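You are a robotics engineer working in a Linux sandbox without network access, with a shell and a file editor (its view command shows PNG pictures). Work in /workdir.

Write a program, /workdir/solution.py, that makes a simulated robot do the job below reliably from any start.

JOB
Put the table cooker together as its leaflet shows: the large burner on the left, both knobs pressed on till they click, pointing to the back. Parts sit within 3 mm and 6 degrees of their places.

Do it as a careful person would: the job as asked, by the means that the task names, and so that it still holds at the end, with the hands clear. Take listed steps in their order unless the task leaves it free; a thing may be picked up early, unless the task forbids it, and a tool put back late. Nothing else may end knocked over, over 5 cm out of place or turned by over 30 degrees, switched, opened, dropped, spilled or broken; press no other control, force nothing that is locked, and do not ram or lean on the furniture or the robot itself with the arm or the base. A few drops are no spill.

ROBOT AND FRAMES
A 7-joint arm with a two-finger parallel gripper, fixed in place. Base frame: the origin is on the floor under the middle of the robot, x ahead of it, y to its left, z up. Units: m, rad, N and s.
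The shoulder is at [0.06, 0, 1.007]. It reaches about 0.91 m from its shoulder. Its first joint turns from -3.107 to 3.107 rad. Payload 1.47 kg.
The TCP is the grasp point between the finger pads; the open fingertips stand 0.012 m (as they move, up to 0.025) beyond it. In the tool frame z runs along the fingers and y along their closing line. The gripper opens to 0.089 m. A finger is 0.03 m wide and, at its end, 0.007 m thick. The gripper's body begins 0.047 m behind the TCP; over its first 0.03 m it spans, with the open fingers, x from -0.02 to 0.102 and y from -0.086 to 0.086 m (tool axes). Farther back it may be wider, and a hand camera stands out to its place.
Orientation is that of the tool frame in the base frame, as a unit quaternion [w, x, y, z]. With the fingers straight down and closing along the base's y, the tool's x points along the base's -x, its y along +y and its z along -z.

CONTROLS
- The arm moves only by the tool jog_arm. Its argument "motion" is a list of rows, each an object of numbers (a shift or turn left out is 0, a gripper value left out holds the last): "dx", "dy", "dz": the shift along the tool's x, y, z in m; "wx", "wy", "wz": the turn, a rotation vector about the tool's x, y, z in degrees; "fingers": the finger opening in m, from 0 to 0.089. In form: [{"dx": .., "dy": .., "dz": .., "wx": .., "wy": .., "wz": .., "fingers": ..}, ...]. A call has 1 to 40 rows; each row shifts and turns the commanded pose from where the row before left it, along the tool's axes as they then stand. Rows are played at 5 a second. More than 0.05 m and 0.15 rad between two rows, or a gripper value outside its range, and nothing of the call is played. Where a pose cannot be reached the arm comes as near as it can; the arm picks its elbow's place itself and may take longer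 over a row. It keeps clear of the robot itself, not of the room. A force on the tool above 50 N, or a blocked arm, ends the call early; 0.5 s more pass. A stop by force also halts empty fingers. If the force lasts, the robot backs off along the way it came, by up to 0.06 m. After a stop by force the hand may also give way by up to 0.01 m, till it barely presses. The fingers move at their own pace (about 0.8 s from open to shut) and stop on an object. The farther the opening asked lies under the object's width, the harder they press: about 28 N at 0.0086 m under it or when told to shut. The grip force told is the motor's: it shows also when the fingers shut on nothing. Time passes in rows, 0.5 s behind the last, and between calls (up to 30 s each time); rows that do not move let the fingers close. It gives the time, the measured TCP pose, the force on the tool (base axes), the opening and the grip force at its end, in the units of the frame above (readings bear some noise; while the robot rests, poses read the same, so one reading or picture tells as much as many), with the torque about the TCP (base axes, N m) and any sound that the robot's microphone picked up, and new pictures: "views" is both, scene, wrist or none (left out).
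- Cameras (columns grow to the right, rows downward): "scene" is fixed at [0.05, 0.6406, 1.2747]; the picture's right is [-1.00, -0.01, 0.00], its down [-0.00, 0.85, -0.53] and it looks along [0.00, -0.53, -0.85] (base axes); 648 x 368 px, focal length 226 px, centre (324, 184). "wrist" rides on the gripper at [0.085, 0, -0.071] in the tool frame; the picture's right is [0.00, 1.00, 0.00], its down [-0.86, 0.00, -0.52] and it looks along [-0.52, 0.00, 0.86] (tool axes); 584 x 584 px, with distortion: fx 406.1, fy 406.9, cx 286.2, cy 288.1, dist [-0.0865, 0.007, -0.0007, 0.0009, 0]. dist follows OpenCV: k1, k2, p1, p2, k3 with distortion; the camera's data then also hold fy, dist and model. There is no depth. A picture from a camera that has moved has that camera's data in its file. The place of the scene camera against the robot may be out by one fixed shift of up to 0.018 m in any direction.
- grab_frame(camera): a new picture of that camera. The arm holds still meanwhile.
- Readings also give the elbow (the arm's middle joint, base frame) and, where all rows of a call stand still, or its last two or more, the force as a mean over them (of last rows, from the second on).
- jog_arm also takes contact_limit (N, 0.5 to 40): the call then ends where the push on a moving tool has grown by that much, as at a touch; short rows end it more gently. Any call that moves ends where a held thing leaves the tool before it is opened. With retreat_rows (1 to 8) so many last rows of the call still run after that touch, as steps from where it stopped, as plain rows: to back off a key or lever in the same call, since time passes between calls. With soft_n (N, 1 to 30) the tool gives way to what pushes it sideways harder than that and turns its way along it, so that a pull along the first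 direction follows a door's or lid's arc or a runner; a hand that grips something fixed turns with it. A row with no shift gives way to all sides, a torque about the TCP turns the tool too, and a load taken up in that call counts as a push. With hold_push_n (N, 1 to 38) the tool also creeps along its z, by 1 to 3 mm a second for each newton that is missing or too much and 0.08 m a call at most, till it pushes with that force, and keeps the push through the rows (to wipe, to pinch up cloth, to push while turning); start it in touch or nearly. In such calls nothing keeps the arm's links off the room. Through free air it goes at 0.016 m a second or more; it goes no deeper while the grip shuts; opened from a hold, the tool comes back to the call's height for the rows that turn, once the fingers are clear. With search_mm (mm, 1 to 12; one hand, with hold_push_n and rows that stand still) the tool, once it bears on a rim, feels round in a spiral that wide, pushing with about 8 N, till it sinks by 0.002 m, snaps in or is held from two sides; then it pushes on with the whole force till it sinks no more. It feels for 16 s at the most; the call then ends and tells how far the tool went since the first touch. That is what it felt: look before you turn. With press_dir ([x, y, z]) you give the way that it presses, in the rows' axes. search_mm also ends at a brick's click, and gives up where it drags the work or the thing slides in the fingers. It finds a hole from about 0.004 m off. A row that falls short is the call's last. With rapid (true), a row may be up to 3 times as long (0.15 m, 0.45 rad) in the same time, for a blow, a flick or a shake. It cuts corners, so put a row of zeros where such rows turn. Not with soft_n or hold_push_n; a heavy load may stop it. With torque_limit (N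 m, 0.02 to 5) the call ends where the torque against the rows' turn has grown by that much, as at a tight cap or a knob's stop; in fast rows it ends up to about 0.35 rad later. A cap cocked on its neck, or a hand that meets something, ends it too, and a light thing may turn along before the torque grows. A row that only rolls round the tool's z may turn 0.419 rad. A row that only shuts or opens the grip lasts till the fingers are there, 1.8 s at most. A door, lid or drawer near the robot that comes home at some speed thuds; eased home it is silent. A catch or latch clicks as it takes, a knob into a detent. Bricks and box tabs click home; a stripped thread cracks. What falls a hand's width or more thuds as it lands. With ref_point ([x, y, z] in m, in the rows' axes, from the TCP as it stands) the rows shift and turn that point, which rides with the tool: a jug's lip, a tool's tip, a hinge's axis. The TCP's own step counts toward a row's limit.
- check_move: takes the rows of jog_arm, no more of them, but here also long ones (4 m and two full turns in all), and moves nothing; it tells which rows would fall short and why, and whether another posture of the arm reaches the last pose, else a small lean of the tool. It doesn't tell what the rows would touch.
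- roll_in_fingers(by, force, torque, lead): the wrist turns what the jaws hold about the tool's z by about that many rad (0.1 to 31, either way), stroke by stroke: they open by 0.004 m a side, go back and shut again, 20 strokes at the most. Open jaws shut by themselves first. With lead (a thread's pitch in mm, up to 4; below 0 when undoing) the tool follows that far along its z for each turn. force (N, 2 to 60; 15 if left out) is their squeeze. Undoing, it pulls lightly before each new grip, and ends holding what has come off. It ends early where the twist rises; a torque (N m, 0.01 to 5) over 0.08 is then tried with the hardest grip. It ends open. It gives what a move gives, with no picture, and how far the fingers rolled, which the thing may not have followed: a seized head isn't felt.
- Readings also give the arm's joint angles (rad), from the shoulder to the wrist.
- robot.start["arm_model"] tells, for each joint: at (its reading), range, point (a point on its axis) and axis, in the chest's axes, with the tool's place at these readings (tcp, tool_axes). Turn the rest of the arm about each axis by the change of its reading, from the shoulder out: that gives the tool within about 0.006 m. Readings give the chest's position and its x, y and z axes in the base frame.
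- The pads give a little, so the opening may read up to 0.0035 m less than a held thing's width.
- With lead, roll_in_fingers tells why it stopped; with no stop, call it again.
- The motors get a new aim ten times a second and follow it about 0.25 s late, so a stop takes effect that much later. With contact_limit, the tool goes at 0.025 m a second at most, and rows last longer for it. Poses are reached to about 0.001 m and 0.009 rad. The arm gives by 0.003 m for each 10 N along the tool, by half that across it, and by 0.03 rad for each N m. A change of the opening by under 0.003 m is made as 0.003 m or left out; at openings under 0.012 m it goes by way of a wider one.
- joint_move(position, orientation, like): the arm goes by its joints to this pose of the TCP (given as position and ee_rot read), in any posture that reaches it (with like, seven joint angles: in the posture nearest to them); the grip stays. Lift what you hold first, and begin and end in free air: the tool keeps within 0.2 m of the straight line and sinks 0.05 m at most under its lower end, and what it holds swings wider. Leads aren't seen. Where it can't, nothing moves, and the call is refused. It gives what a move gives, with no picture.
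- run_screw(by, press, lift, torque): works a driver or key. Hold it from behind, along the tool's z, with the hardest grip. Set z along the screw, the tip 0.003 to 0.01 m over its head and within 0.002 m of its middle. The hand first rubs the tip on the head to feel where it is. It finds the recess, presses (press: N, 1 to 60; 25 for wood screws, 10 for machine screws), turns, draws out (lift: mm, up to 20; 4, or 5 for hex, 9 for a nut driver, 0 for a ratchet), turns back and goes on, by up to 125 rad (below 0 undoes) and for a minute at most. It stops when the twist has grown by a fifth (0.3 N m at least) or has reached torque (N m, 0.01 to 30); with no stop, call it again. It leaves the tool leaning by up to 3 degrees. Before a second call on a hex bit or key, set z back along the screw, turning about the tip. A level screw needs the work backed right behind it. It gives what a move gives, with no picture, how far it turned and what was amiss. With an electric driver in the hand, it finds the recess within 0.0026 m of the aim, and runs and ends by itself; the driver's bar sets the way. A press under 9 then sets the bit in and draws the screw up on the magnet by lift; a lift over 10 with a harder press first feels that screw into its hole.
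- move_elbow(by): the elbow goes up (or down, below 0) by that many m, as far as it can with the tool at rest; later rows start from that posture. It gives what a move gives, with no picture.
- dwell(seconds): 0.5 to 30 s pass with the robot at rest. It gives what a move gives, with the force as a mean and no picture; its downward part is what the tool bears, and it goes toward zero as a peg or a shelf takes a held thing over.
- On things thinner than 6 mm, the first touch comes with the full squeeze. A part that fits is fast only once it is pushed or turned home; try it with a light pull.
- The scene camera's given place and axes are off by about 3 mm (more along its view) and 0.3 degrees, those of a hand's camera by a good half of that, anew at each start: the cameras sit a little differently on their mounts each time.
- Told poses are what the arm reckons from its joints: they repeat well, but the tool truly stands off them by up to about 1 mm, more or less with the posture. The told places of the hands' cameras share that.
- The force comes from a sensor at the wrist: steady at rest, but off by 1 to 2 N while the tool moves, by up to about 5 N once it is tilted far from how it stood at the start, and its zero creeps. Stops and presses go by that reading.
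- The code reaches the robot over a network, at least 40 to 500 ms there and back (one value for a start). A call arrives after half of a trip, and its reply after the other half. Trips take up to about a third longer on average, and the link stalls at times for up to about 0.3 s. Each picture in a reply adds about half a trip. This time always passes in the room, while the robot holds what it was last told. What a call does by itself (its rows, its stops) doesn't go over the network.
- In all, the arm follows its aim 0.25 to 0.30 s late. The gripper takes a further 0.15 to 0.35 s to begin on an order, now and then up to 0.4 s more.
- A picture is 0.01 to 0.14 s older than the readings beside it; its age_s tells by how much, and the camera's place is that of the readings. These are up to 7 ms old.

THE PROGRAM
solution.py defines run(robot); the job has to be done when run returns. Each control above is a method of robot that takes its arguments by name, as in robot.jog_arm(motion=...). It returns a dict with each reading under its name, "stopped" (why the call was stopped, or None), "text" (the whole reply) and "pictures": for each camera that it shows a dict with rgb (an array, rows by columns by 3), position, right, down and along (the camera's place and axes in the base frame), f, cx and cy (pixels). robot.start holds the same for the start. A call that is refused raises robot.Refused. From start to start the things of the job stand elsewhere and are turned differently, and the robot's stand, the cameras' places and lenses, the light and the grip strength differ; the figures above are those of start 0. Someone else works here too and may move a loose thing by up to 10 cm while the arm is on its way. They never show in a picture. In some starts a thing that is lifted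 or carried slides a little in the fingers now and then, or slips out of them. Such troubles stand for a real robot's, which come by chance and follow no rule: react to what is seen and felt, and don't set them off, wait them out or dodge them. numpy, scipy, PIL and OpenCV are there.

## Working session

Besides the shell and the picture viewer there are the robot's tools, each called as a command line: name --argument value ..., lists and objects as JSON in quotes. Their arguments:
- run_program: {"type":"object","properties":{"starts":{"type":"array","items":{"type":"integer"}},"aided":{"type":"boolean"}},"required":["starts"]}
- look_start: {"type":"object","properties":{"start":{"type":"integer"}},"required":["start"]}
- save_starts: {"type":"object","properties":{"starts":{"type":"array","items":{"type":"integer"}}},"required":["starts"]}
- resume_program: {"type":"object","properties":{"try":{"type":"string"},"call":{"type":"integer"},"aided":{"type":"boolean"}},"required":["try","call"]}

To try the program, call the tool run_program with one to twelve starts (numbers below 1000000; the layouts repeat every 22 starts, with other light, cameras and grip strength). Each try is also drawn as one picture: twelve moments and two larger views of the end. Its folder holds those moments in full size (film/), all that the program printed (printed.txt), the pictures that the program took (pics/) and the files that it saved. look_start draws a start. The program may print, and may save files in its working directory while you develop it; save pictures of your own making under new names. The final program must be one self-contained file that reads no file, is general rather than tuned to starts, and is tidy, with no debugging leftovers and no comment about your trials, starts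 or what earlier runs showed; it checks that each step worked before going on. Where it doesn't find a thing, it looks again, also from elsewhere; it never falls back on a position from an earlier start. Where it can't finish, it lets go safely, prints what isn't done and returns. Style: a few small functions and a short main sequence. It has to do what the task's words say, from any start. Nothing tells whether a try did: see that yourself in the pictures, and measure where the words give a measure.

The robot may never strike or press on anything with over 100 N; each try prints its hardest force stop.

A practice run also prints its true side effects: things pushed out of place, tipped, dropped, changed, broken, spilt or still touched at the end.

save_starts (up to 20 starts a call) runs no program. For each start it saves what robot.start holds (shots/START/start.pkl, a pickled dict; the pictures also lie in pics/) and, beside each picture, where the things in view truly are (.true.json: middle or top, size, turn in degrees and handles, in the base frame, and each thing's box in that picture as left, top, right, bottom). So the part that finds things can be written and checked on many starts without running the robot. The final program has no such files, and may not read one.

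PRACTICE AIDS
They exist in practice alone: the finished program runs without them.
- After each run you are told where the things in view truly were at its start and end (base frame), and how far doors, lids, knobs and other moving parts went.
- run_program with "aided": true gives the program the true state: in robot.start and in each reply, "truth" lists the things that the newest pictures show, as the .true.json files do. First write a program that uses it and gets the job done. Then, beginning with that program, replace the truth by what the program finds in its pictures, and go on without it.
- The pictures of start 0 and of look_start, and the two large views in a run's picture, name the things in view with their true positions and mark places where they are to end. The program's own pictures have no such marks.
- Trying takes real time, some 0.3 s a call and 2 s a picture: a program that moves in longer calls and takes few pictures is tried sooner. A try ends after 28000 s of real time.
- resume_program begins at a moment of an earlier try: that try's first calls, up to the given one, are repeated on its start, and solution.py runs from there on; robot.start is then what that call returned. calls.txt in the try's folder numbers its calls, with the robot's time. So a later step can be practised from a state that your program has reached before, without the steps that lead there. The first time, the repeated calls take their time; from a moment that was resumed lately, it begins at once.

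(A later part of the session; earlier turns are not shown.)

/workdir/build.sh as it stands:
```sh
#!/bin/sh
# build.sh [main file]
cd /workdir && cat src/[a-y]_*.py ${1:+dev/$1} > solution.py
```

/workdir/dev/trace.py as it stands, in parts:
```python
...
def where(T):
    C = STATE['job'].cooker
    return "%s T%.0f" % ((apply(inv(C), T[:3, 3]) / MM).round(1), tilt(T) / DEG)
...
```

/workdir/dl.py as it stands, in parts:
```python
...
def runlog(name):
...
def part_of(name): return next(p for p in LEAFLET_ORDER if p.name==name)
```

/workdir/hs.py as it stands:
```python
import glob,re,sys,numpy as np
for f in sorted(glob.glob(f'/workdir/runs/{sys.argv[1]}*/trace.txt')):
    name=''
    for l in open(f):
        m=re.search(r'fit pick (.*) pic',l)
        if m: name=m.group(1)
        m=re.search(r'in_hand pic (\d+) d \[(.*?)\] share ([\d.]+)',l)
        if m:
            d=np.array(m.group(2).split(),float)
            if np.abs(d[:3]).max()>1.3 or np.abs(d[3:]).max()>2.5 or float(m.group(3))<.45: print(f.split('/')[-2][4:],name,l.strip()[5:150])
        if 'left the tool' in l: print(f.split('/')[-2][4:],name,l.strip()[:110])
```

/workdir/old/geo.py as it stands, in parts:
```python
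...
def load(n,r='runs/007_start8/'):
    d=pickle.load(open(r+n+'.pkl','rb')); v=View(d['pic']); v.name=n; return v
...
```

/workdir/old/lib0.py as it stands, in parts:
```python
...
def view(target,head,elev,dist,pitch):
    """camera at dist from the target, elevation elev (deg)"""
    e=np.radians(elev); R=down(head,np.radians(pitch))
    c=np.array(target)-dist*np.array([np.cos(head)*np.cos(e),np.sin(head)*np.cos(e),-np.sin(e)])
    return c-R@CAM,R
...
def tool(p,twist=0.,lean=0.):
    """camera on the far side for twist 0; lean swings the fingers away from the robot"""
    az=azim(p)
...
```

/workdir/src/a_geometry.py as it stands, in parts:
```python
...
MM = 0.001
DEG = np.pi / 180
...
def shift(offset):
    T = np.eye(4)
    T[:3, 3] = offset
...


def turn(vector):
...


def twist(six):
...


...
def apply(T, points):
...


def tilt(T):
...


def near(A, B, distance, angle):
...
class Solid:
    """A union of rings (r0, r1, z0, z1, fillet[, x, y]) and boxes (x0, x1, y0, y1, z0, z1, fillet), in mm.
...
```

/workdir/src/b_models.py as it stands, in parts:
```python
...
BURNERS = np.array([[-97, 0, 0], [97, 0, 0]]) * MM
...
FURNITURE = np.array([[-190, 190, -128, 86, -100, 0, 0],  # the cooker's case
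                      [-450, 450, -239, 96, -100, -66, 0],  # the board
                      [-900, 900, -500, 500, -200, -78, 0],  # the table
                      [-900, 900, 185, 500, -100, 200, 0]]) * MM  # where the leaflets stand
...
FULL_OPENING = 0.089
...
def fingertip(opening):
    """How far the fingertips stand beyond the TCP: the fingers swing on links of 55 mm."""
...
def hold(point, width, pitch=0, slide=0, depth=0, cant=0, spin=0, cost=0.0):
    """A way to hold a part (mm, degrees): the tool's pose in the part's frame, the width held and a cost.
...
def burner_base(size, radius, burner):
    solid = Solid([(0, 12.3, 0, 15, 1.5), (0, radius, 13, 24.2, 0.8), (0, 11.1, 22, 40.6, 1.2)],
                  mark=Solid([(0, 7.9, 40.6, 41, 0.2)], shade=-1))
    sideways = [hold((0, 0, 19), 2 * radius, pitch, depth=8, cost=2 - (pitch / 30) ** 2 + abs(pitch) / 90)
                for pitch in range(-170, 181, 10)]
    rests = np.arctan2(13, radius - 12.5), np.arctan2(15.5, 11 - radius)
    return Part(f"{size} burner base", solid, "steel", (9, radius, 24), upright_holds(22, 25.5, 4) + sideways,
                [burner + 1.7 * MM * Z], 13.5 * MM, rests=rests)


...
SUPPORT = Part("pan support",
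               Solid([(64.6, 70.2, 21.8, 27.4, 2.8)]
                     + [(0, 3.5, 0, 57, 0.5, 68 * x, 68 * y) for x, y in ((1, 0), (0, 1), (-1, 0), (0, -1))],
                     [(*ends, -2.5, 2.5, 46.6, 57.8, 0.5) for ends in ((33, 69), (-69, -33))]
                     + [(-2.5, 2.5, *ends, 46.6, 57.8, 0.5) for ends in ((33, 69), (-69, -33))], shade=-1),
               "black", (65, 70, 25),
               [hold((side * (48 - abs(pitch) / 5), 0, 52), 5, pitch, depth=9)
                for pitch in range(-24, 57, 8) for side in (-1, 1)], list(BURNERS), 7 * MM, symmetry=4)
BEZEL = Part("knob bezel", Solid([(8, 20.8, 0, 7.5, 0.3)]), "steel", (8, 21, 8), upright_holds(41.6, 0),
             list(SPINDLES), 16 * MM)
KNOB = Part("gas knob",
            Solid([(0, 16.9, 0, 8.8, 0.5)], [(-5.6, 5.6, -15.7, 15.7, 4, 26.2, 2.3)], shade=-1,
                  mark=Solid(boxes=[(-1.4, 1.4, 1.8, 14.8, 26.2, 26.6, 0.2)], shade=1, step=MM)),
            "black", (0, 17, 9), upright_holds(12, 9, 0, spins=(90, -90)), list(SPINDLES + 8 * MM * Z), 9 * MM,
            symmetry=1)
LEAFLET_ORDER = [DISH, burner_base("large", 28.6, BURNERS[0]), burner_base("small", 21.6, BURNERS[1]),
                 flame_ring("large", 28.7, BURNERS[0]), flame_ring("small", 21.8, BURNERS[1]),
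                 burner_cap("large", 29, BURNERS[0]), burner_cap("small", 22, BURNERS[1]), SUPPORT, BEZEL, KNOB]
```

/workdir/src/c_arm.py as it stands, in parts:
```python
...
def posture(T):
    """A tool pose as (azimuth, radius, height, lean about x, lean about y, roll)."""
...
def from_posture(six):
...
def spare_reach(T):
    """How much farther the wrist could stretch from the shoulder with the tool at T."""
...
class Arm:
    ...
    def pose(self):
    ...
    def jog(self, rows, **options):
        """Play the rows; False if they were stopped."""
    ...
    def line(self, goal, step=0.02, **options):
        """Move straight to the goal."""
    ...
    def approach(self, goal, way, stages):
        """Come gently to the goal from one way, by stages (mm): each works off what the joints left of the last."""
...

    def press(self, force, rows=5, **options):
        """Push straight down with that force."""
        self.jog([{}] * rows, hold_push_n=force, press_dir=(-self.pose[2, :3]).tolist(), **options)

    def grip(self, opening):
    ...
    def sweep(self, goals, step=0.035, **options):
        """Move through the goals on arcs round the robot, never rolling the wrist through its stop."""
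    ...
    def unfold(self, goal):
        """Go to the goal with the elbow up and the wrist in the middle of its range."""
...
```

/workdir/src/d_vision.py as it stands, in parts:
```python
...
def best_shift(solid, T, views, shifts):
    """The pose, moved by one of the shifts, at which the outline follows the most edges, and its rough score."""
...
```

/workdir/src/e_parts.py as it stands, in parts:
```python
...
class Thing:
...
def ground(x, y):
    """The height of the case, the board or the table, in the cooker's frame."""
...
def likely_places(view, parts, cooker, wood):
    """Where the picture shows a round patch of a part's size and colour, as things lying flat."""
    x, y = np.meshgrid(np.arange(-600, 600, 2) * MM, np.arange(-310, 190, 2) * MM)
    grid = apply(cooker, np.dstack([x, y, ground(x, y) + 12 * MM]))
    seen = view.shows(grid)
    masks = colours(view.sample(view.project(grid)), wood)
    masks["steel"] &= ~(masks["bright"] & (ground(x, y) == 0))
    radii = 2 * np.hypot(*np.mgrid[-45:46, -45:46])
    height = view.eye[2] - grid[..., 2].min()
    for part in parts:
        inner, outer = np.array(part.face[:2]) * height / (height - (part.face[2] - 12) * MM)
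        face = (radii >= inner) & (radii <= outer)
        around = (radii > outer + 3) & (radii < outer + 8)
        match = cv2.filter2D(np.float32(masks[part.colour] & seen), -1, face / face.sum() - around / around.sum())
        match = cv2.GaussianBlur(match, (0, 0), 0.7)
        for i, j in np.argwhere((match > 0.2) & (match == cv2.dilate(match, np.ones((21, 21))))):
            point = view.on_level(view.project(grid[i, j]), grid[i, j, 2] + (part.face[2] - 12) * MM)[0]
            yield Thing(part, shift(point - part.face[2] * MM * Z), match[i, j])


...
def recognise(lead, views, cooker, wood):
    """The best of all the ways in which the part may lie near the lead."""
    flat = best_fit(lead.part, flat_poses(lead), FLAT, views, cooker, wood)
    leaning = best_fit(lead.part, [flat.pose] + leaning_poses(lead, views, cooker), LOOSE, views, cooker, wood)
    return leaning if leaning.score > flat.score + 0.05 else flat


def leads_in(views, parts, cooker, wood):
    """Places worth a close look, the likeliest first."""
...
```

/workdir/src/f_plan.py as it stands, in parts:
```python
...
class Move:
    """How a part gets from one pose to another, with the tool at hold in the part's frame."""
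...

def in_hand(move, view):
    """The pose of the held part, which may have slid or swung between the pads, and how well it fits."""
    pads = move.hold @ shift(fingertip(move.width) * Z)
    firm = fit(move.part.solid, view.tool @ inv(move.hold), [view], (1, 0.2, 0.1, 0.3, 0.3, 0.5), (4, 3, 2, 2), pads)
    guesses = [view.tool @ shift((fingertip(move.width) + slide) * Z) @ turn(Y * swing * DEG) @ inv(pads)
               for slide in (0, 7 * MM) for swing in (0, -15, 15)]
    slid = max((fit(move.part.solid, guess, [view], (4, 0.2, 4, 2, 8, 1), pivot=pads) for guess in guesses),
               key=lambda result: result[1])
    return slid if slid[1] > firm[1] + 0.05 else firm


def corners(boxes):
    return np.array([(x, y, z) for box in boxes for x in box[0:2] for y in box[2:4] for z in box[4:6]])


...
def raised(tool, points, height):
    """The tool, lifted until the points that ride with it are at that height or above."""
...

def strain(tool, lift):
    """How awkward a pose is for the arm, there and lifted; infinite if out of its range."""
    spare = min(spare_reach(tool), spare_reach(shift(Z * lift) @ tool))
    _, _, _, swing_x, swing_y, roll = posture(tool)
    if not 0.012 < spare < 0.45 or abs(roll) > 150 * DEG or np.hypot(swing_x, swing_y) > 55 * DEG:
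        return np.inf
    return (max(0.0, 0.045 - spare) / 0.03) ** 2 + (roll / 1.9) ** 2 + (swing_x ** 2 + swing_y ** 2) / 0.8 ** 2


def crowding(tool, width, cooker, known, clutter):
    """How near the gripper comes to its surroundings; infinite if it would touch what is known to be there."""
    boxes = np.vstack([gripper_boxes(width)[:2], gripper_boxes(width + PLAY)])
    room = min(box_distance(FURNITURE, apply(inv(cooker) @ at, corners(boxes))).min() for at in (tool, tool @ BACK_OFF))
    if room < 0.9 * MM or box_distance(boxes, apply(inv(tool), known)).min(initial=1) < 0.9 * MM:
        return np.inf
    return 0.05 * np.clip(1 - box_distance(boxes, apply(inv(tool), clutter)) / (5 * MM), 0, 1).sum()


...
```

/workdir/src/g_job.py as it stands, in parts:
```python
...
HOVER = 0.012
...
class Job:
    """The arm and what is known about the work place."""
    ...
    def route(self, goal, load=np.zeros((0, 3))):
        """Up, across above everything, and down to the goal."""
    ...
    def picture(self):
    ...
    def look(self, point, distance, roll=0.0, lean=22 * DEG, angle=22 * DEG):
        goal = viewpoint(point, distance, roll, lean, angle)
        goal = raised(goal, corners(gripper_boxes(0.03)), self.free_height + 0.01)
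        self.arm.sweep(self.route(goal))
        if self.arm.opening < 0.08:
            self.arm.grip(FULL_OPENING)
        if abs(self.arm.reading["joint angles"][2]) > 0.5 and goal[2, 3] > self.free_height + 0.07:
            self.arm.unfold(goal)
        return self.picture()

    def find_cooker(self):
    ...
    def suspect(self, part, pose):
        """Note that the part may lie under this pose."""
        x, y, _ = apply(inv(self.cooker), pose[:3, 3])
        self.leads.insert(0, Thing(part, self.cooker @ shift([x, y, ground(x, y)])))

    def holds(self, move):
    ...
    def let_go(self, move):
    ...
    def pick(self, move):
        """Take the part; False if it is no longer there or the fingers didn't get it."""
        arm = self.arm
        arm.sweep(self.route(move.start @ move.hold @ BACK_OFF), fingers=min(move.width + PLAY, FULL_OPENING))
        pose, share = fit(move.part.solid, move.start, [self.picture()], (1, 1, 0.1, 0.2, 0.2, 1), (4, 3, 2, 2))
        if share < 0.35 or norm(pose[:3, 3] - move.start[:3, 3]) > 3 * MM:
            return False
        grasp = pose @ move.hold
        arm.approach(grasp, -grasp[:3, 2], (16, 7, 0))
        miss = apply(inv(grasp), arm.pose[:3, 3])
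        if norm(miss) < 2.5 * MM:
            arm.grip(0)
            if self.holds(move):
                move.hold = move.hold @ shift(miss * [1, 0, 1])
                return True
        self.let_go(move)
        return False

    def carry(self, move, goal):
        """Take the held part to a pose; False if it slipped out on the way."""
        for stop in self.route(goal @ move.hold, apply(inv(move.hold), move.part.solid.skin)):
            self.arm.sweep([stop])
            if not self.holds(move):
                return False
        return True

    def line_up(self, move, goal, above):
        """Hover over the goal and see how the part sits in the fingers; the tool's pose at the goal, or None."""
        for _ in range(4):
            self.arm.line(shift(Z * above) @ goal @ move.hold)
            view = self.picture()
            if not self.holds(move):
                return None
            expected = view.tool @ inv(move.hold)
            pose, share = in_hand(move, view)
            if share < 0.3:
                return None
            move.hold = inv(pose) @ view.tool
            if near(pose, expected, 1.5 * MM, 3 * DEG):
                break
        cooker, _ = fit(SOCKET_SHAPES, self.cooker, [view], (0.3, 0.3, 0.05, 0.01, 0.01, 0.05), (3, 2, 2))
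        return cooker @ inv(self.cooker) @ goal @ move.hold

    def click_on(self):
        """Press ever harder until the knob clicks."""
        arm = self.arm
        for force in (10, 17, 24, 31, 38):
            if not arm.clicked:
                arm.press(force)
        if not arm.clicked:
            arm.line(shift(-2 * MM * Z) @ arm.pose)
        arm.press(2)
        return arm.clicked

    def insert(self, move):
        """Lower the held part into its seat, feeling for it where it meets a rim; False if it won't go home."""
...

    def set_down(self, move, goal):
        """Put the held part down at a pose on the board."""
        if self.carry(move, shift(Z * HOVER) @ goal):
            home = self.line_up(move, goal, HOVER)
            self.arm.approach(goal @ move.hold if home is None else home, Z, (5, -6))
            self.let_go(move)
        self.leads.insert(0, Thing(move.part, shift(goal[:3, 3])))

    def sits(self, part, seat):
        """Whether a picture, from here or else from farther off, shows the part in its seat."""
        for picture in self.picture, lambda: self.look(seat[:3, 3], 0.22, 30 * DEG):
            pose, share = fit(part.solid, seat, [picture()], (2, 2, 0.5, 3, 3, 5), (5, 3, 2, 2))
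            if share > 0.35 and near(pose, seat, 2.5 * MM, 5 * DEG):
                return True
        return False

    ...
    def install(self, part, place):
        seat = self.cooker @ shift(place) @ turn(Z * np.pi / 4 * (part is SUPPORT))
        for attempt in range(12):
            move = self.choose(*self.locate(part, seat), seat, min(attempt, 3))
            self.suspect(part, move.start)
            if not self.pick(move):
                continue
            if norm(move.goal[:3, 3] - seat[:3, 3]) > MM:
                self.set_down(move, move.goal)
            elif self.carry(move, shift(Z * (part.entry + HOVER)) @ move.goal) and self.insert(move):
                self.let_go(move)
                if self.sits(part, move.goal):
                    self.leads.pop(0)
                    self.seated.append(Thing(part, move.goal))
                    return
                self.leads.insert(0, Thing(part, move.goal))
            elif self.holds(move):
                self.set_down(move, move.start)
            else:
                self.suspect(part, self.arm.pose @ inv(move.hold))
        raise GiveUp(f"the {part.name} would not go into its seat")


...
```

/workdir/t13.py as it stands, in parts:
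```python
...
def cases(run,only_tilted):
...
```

```bash
cd /workdir && python3 - <<'EOF'
def sub(path, old, new, count=1):
    s=open(path).read()
    assert old in s, (path, old[:60])
    open(path,'w').write(s.replace(old,new,count))
p='src/e_parts.py'
sub(p,"flat.score + 0.05 else","flat.score + 0.12 else")
sub(p,'''np.arange(-310, 190, 2) * MM)''','''np.arange(-330, 190, 2) * MM)''')
sub(p,'''    radii = 2 *''','''    other = np.uint8(masks["brass"] | masks["black"] | masks["steel"] | ~seen)
    beyond = cv2.morphologyEx(np.pad(other, 55, constant_values=1), cv2.MORPH_OPEN, np.ones((55, 55)))[55:-55, 55:-55]
    seen &= (beyond == 0) | (ground(x, y) > FURNITURE[2, 5])
    radii = 2 *''')
sub(p,"face / face.sum() - around / around.sum())","face / face.sum() - around / around.sum(),\n                             borderType=cv2.BORDER_CONSTANT)")
p='src/b_models.py'
sub(p,"[(0, 12.3, 0, 15, 1.5), (0, radius, 13, 24.2, 0.8), (0, 11.1, 22, 40.6, 1.2)]","[(0, 12.2, 0, 15, 1.5), (0, radius, 13.3, 23.9, 0.5), (0, 11.1, 22, 40.8, 1.2)]")
sub(p,"[(0, 7.9, 40.6, 41, 0.2)]","[(0, 7.9, 40.8, 41.2, 0.2)]")
sub(p,"Solid([(8, 20.8, 0, 7.5, 0.3)])","Solid([(7.9, 20.9, 0, 7.4, 0.4)])")
sub(p,'''               [hold((side * (48 - abs(pitch) / 5), 0, 52), 5, pitch, depth=9)
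                for pitch in range(-24, 57, 8) for side in (-1, 1)], list(BURNERS), 7 * MM, symmetry=4)''',
'''               [hold((side * (48 - abs(pitch) / 5), 0, 52), 5, pitch, depth=9)
                for pitch in range(-24, 73, 8) for side in (-1, 1)]
               + [hold((-61, 0, 52), 7, pitch, depth=9, cost=6) for pitch in (48, 56, 64, 72)],
               list(BURNERS), 7 * MM, symmetry=4)''')
p='src/f_plan.py'
s=open(p).read()
a=s.index("def in_hand"); b=s.index("def corners")
s=s[:a]+'''def in_hand(move, view):
    """The pose of the held part, which may have slid or swung between the pads, and how well it fits."""
    solid, pads = move.part.solid, move.hold @ shift(fingertip(move.width) * Z)
    firm = fit(solid, view.tool @ inv(move.hold), [view], (1, 0.2, 0.1, 0.3, 0.3, 0.5), (4, 3, 2, 2), pads)
    slides = np.array([(x, 0, z) for x in range(-10, 11) for z in range(-6, 15, 2)]) * MM @ view.tool[:3, :3].T
    swung = [view.tool @ shift(fingertip(move.width) * Z) @ turn(Y * swing * DEG) @ inv(pads)
             for swing in range(-36, 37, 3)]
    rough = sorted((best_shift(solid, guess, [view], slides) for guess in swung), key=lambda r: -r[1])
    slid = max((fit(solid, guess, [view], (4, 0.2, 4, 2, 8, 1), pivot=pads) for guess, _ in rough[:5]),
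               key=lambda r: r[1])
    return slid if slid[1] > firm[1] + 0.1 else firm


'''+s[b:]
a=s.index("def strain"); b=s.index("def crowding")
s=s[:a]+'''def strain(tool, lift):
    """How awkward a pose is for the arm, there and lifted; infinite if out of its range."""
    least, most = sorted([spare_reach(tool), spare_reach(shift(Z * lift) @ tool)])
    _, _, _, *swing, roll = posture(tool)
    if least < 0.008 or most > 0.45 or abs(roll) > 150 * DEG or norm(swing) > 70 * DEG:
        return np.inf
    return (max(0.0, 0.045 - least, most - 0.38) / 0.03) ** 2 + (roll / 1.9) ** 2 + (norm(swing) / 0.8) ** 2


'''+s[b:]
open(p,'w').write(s)
EOF
cat > t17.py <<'EOF'
# in-hand offline test
from dl import *
import sys
TOP={'cap': 11.5, 'ish': 13, 'ort': 58, 'zel': 8, 'nob': 26.4, 'ase': 41, 'ing': 10}
rng=np.random.default_rng(0); n=bad=0
_fit=fit; R=[]
def fit(*a,**k):
    r=_fit(*a,**k); R.append(r[1]); return r
for run in sorted(f.split('/')[-2] for f in glob.glob(f'/workdir/runs/{sys.argv[1]}*/log.pkl')):
    L=runlog(run)
    for f in L['fits']:
        if f['stack']!=['hand']: continue
        v=L['views'][f['n'][0]]; part=part_of(f['name']); hold=inv(f['guess'])@v.tool
        tip=shift(fingertip(f['width'])*Z)
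        if len(sys.argv)>2: hold=hold@tip@twist(rng.uniform(-1,1,6)*[5*MM,0,4*MM,0,15*DEG,0])@inv(tip)
        R.clear(); T,sh=in_hand(Move(part,None,None,hold,f['width']),v)
        c=apply(T,[0,0,TOP[f['name'][-3:]]/2*MM]); t=min((t for t in v.truth if t['name']==f['name']),key=lambda t:norm(c-t['centre']))
        err=(c-t['centre'])/MM; n+=1
        if norm(err)>2.2 or abs(tilt(T)/DEG-t['tilt'])>3.5 or (len(sys.argv)==2 and (max(R[1:])>R[0]+.07 or sh<.42)):
            bad+=1; print(run[4:],f['n'],f['name'],'err',err.round(1),'tilt %.0f/%d'%(tilt(T)/DEG,t['tilt']),'firm %.2f slid %.2f'%(R[0],max(R[1:])))
print(n,bad)
EOF
export OMP_NUM_THREADS=1 OPENBLAS_NUM_THREADS=1; (python3 t17.py 011 > /tmp/a.txt &  python3 t17.py 011 p > /tmp/b.txt; wait); cat /tmp/a.txt; echo; cat /tmp/b.txt
```

```text
Traceback (most recent call last):
  File "/workdir/t17.py", line 19, in <module>
    if norm(err)>2.2 or abs(tilt(T)/DEG-t['tilt'])>3.5 or (len(sys.argv)==2 and (max(R[1:])>R[0]+.07 or sh<.42)):
                                                                                 ~~~^^^^^^^
ValueError: max() iterable argument is empty
Traceback (most recent call last):
  File "/workdir/t17.py", line 20, in <module>
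    bad+=1; print(run[4:],f['n'],f['name'],'err',err.round(1),'tilt %.0f/%d'%(tilt(T)/DEG,t['tilt']),'firm %.2f slid %.2f'%(R[0],max(R[1:])))
                                                                                                                            ~^^^
IndexError: list index out of range
```

```bash
cd /workdir && sed -i 's/^for run in sorted/import dl; dl.fit=fit\nfor run in sorted/' t17.py; export OMP_NUM_THREADS=1 OPENBLAS_NUM_THREADS=1; time (python3 t17.py 011 > /tmp/a.txt &  python3 t17.py 011 p > /tmp/b.txt; wait); cat /tmp/a.txt; echo; cat /tmp/b.txt
```

```text
start1 [93] drip dish err [ 0.4 -0.4  0.4] tilt 1/1 firm 0.41 slid 0.44
start1 [115] large burner base err [ 0.5  0.4 -0.1] tilt 0/0 firm 0.36 slid 0.38
start1 [137] small burner base err [ 0.2  0.5 -0.3] tilt 0/0 firm 0.40 slid 0.47
start1 [227] small burner cap err [0.5 0.7 0.9] tilt 0/0 firm 0.52 slid 0.62
start1 [378] gas knob err [0.4 0.4 0.3] tilt 2/2 firm 0.55 slid 0.69
start10 [110] drip dish err [ 0.7 -1.1  0.6] tilt 1/1 firm 0.43 slid 0.58
start10 [143] large burner base err [ 1.1 -1.5 -0.9] tilt 0/1 firm 0.41 slid 0.49
start10 [209] small flame ring err [ 0.8 -1.5 -0.1] tilt 0/0 firm 0.57 slid 0.64
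start10 [231] large burner cap err [ 0.3 -1.6 -0.6] tilt 1/1 firm 0.59 slid 0.66
start11 [111] small burner base err [-0.7 -0.6 -0.5] tilt 124/122 firm 0.47 slid 0.57
start11 [113] small burner base err [-0.6 -0.9 -3.1] tilt 124/123 firm 0.53 slid 0.56
start11 [172] small burner base err [-0.6 -0.4  0. ] tilt 55/56 firm 0.60 slid 0.67
start11 [198] small burner base err [-0.1 -0.7  0.9] tilt 2/2 firm 0.62 slid 0.73
start11 [220] large flame ring err [ 0.2 -0.5  0.8] tilt 0/1 firm 0.60 slid 0.69
start11 [355] knob bezel err [ 0.2 -0.7  0.3] tilt 0/0 firm 0.64 slid 0.71
start18 [87] large burner base err [1.  1.  1.4] tilt 0/0 firm 0.33 slid 0.46
start18 [109] small burner base err [-0.4  0.3 -0.8] tilt 0/0 firm 0.56 slid 0.64
start18 [241] pan support err [-0.2 -0.5 -0.1] tilt 2/2 firm 0.49 slid 0.65
start20 [39] drip dish err [ 0.6  0.  -0.7] tilt 1/1 firm 0.37 slid 0.51
start21 [43] drip dish err [-1.1 -0.2  0.3] tilt 1/1 firm 0.29 slid 0.57
start21 [45] drip dish err [-0.3 -0.5  0.7] tilt 2/2 firm 0.46 slid 0.57
start21 [89] large burner base err [-0.7 -0.3 -0.5] tilt 1/0 firm 0.41 slid 0.46
start21 [158] small burner base err [-0.7  0.3  0.6] tilt 124/126 firm 0.47 slid 0.57
start21 [234] small burner base err [-0.9  0.8  0. ] tilt 55/54 firm 0.52 slid 0.68
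start21 [236] small burner base err [-1.3  1.8 -0.6] tilt 55/53 firm 0.63 slid 0.69
start21 [260] small burner base err [-0.7 -0.1  0.8] tilt 0/2 firm 0.46 slid 0.55
start21 [372] pan support err [-0.7 -0.4  0.2] tilt 5/5 firm 0.18 slid 0.67
start21 [374] pan support err [ 0.2 -0.  -0.4] tilt 4/4 firm 0.31 slid 0.68
start21 [398] pan support err [-0.1 -0.1  0.4] tilt 4/4 firm 0.27 slid 0.70
start21 [400] pan support err [ 0.2 -0.4 -0.4] tilt 5/5 firm 0.40 slid 0.79
start3 [153] small flame ring err [0.5 1.1 1.1] tilt 0/1 firm 0.61 slid 0.70
146 31

start1 [380] gas knob err [-2.7 -1.9 -3.2] tilt 7/0 firm 0.57 slid 0.63
start11 [113] small burner base err [-0.6 -0.9 -2. ] tilt 125/123 firm 0.25 slid 0.56
start11 [244] small flame ring err [-1.8 -1.  -1.9] tilt 1/1 firm 0.17 slid 0.65
start15 [109] small burner base err [1.2 0.2 1.9] tilt 1/0 firm 0.35 slid 0.59
start3 [338] gas knob err [-2.2 -1.8  0.7] tilt 14/0 firm 0.69 slid 0.77
146 5
real	0m50.820s
user	1m35.630s
sys	0m4.555s
```

```bash
cd /workdir && cat > t18.py <<'EOF'
# wrong-kind scores
from t13 import *
def work(run):
    out=[]
    for L,vs,t,n in cases(run,False):
        C=L['cooker']; x,y,_=apply(inv(C),np.array(t['centre']))
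        for part in LEAFLET_ORDER:
            if part.name==t['name'] or part is SUPPORT or t['name']=='pan support' or (part.colour!=part_of(t['name']).colour): continue
            th=recognise(Thing(part,C@shift([x,y,ground(x,y)])),vs,C,L['wood'])
            out.append((round(th.score,2),part.name,'at',t['name'],t['tilt'],'as',round(tilt(th.pose)/DEG),run[9:],n))
    return out
if __name__=='__main__':
    r=sorted((o for out in mp.Pool(2).map(work,['011_start%d'%s for s in (0,11,21,3,18,1)],1) for o in out),reverse=True)
    for l in r[:14]: print(*l)
EOF
export OMP_NUM_THREADS=1 OPENBLAS_NUM_THREADS=1; time python3 t18.py; cat t5.py | head -40
```

```text
0.51 knob bezel at small burner base 0 as 8 1 124
0.43 knob bezel at small burner base 0 as 32 21 98
0.41 small burner base at large burner base 0 as 0 21 76
0.39 small burner base at large burner base 0 as 0 11 70
0.38 small burner base at large burner base 0 as 0 18 74
0.37 small burner base at large burner base 0 as 0 3 74
0.37 small burner base at large burner base 0 as 0 1 102
0.36 small burner base at large burner base 0 as 0 0 74
0.36 large burner base at small burner base 0 as 0 21 98
0.36 large burner base at small burner base 0 as 0 18 96
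0.34 knob bezel at small burner base 0 as 0 18 96
0.34 knob bezel at drip dish 13 as 19 1 48
0.33 large burner base at small burner base 0 as 0 3 96
0.33 large burner base at small burner base 0 as 0 0 96
from dl import *
import sys
from multiprocessing import Pool
cv2.setNumThreads(1)
LL=list(logs())
def job(i):
    L=LL[i]; C=L['cooker']; o=[]
    for l in L['log']: l['view'].screens.append((C,FURNITURE[:1]))
    wood=wood_colour(L['survey'],C); t0=time.time()
    F=leads_in(L['survey'],LEAFLET_ORDER,C,wood)
    o.append(f"== {L['start']} {time.time()-t0:.1f}s {len(F)}")
    for t,v in L['close']:
        K=[f for f in F if f.part.name==t['name']]
        m=[k for k,f in enumerate(K) if norm(f.centre-t['centre'])<.025]
        if not m or m[0]>=len(K[0].part.seats): o.append(f"  {t['name']} tilt {t['tilt']} rank {m} {[round(f.score,2) for f in K]} {[(f.part.name,round(f.score,2)) for f in F if norm(f.centre-t['centre'])<.025]}")
    return '\n'.join(o)
with Pool(2) as p:
    for r in p.imap(job,range(len(LL))): print(r,flush=True)
real	1m22.775s
user	2m36.643s
sys	0m3.721s
```

```bash
cd /workdir && python3 - <<'EOF'
def sub(path, old, new, count=1):
    s=open(path).read()
    assert old in s, (path, old[:60])
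    open(path,'w').write(s.replace(old,new,count))
p='src/c_arm.py'
sub(p,'''    def press(self, force, rows=5, **options):
        """Push straight down with that force."""
        self.jog([{}] * rows, hold_push_n=force, press_dir=(-self.pose[2, :3]).tolist(), **options)
''','''    def press(self, force, **options):
        """Push straight down with that force."""
        self.jog([{}] * 5, hold_push_n=force, press_dir=(-self.pose[2, :3]).tolist(), **options)

    def give_way(self):
        """Take the sideways load off the tool."""
        self.line(shift(np.array(self.reading["wrist_force"]) * [1, 1, 0] * 0.15 * MM) @ self.pose)
''')
p='src/g_job.py'
sub(p,'''        self.arm.sweep(self.route(goal))
        if self.arm.opening < 0.08:
            self.arm.grip(FULL_OPENING)
        if abs(self.arm.reading["joint angles"][2]) > 0.5 and goal[2, 3] > self.free_height + 0.07:
            self.arm.unfold(goal)
        return self.picture()
''','''        if abs(self.arm.reading["joint angles"][2]) > 0.8:
            high = raised(goal, np.zeros((1, 3)), self.free_height + 0.09)
            self.arm.sweep(self.route(high))
            self.arm.unfold(high)
        self.arm.sweep(self.route(goal))
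        if self.arm.opening < 0.08:
            self.arm.grip(FULL_OPENING)
        return self.picture()
''')
sub(p,'''        x, y, _ = apply(inv(self.cooker), pose[:3, 3])
''','''        x, y, _ = apply(inv(self.cooker) @ pose, part.solid.centre)
''')
sub(p,'''        """Take the held part to a pose; False if it slipped out on the way."""''','''        """Take the held part to a pose; False if it slipped out or the arm fell short."""''')
sub(p,'''            if not self.holds(move):
                return False
        return True

    def line_up''','''            if not (self.holds(move) and near(self.arm.pose, stop, 10 * MM, 5 * DEG)):
                return False
        return True

    def line_up''')
sub(p,'''                arm.press(force)
''','''                arm.press(force)
                arm.give_way()
''')
sub(p,'''        arm.press(2)
''','''        arm.press(2)
        arm.give_way()
''')
s=open(p).read()
a=s.index("    def set_down"); b=s.index("    def sits")
s=s[:a]+'''    def set_down(self, move, goal):
        """Put the held part down at a pose on the board or, if the arm can't get there, where it is."""
        if self.carry(move, shift(Z * HOVER) @ goal):
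            self.line_up(move, goal, HOVER)
        self.suspect(move.part, self.arm.pose @ inv(move.hold))
        if self.holds(move):
            self.arm.approach(self.arm.pose, Z, (-200,))
            self.let_go(move)

'''+s[b:]
s=s.replace("self.leads.insert(0, Thing(part, move.goal))","self.leads.insert(0, Thing(part, move.goal))")
s=s.replace("if share < 0.35 or norm(pose[:3, 3] - move.start[:3, 3]) > 3 * MM:","if share < 0.25 or norm(pose[:3, 3] - move.start[:3, 3]) > 3 * MM:")
s=s.replace("            if share < 0.3:\n","            if share < 0.25:\n")
open(p,'w').write(s)
EOF
cat > t19.py <<'EOF'
# survey leads vs truth on logged surveys
from dl import *
import sys,multiprocessing as mp
def work(run):
    L=runlog(run); C=L['cooker']; o=[]
    pics=[l for l in L['log'] if l['kind']=='pic' and 'survey' in l['stack']][:4]
    vs=[L['views'][l['n']] for l in pics]; t0=time.process_time()
    F=leads_in(vs,LEAFLET_ORDER,C,L['wood']); o.append(f"== {run} {time.process_time()-t0:.0f}s {len(F)} leads")
    T={(t['name'],tuple(t['centre'])):t for v in vs for t in v.truth if any(p.name==t['name'] for p in LEAFLET_ORDER)}
    for t in T.values():
        K=[f for f in F if f.part.name==t['name']]
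        m=[k for k,f in enumerate(K) if norm(f.centre-t['centre'])<.025]
        if not m or m[0]>=len(K[0].part.seats): o.append(f"  {t['name']} tilt {t['tilt']} rank {m} {[round(float(f.score),2) for f in K]}")
    return '\n'.join(o)
if __name__=='__main__':
    runs=sorted(f.split('/')[-2] for f in glob.glob(f'/workdir/runs/{sys.argv[1]}*/log.pkl'))
    for r in mp.Pool(2).imap(work,runs): print(r)
EOF
export OMP_NUM_THREADS=1 OPENBLAS_NUM_THREADS=1; python3 t19.py 011
```

```text
== 011_start0 6s 34 leads
== 011_start1 6s 45 leads
== 011_start10 5s 39 leads
== 011_start11 5s 46 leads
== 011_start12 5s 35 leads
== 011_start15 6s 45 leads
== 011_start18 5s 38 leads
== 011_start2 6s 39 leads
== 011_start20 5s 43 leads
== 011_start21 5s 43 leads
== 011_start3 6s 44 leads
== 011_start4 6s 43 leads
```

```bash
cd /workdir && python3 - <<'EOF'
import pickle
P=[[round(x,3) for x in pickle.load(open(f'shots/{s}/start.pkl','rb'))['position']] for s in (5,6,7,8,13,14)]
A=[[round(x,3) for x in pickle.load(open(f'shots/{s}/start.pkl','rb'))['position']] for s in (2,10,12,20,11,17)]
print(P,A)
open('dev/drops_tail.py','w').write('''
DROP_AT = %r
_carry = Job.carry
def carry(self, move, goal):
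    if STATE.get('drop') and norm(goal[:2, 3] - STATE['seat'][:2]) < .002:
        STATE['drop'] = False; rng = STATE['rng']; arm = self.arm
        route = self.route(goal @ move.hold, apply(inv(move.hold), move.part.solid.skin))
        leg = rng.choice(3, p=[.35, .4, .25]); f = rng.uniform(.3, 1) if leg != 1 else rng.uniform(0, .9)
        if leg: arm.sweep(route[:leg])
        a, b = posture(arm.pose), posture(route[leg]); L = norm(route[leg][:3, 3] - arm.pose[:3, 3]) + 1e-6
        arm.sweep([from_posture(a + (b - a) * max(0, f - .03 / L))])
        arm.sweep([from_posture(a + (b - a) * min(1, f + .03 / L))], fingers=move.width + .012)
        arm.jog([{}] * 3); P('DROP', move.part.name, 'leg', leg, where(arm.pose @ inv(move.hold)))
        here = arm.pose; arm.sweep([shift(.04 * Z) @ here]); arm.grip(0)
        v = self.picture(); at = apply(here @ inv(move.hold), move.part.solid.centre)
        tr = sorted((t for t in v.truth if t['name'] == move.part.name), key=lambda t: norm(at - t['centre']))[:1]
        P('LANDED', move.part.name, 'from', (apply(inv(self.cooker), at) / MM).round(), [((apply(inv(self.cooker), t['centre']) / MM).round(), t['tilt']) for t in tr])
        self.suspect(move.part, here @ inv(move.hold)); STATE['keep'] = True
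        return False
    return _carry(self, move, goal)
Job.carry = carry
_suspect = Job.suspect
def suspect(self, part, pose):
    if STATE.pop('keep', False): return
    _suspect(self, part, pose)
Job.suspect = suspect
_install = Job.install
def install(self, part, place):
    if not any(norm(np.array(p) - self.arm.robot.start['position']) < .002 for p in DROP_AT): return _install(self, part, place)
    STATE.setdefault('rng', np.random.default_rng(int(self.cooker[0, 3] * 1e6)))
    key = tuple(place[:2].round(3))
    if key in STATE.setdefault('lost', set()) and part is not SUPPORT and part is not KNOB: return
    STATE['drop'] = True; STATE['seat'] = apply(self.cooker, place)
    try: _install(self, part, place)
    except GiveUp as e:
        P('GIVEUP', e); print('GIVEUP', e)
        if 'base' in part.name or 'ring' in part.name: STATE['lost'].add(key)
Job.install = install
''' % P)
EOF
cat dev/trace.py dev/drops_tail.py > dev/drops.py; ./build.sh drops.py && python3 -c "import solution"
```

```text
[[0.391, 0.018, 1.103], [0.411, 0.123, 1.034], [0.238, 0.367, 1.031], [0.361, 0.038, 1.109], [0.192, 0.441, 1.105], [0.382, -0.082, 1.093]] [[0.363, 0.145, 1.113], [0.092, 0.384, 1.063], [0.037, 0.473, 1.034], [0.335, 0.371, 1.121], [0.406, 0.316, 1.029], [0.435, 0.243, 1.038]]
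```

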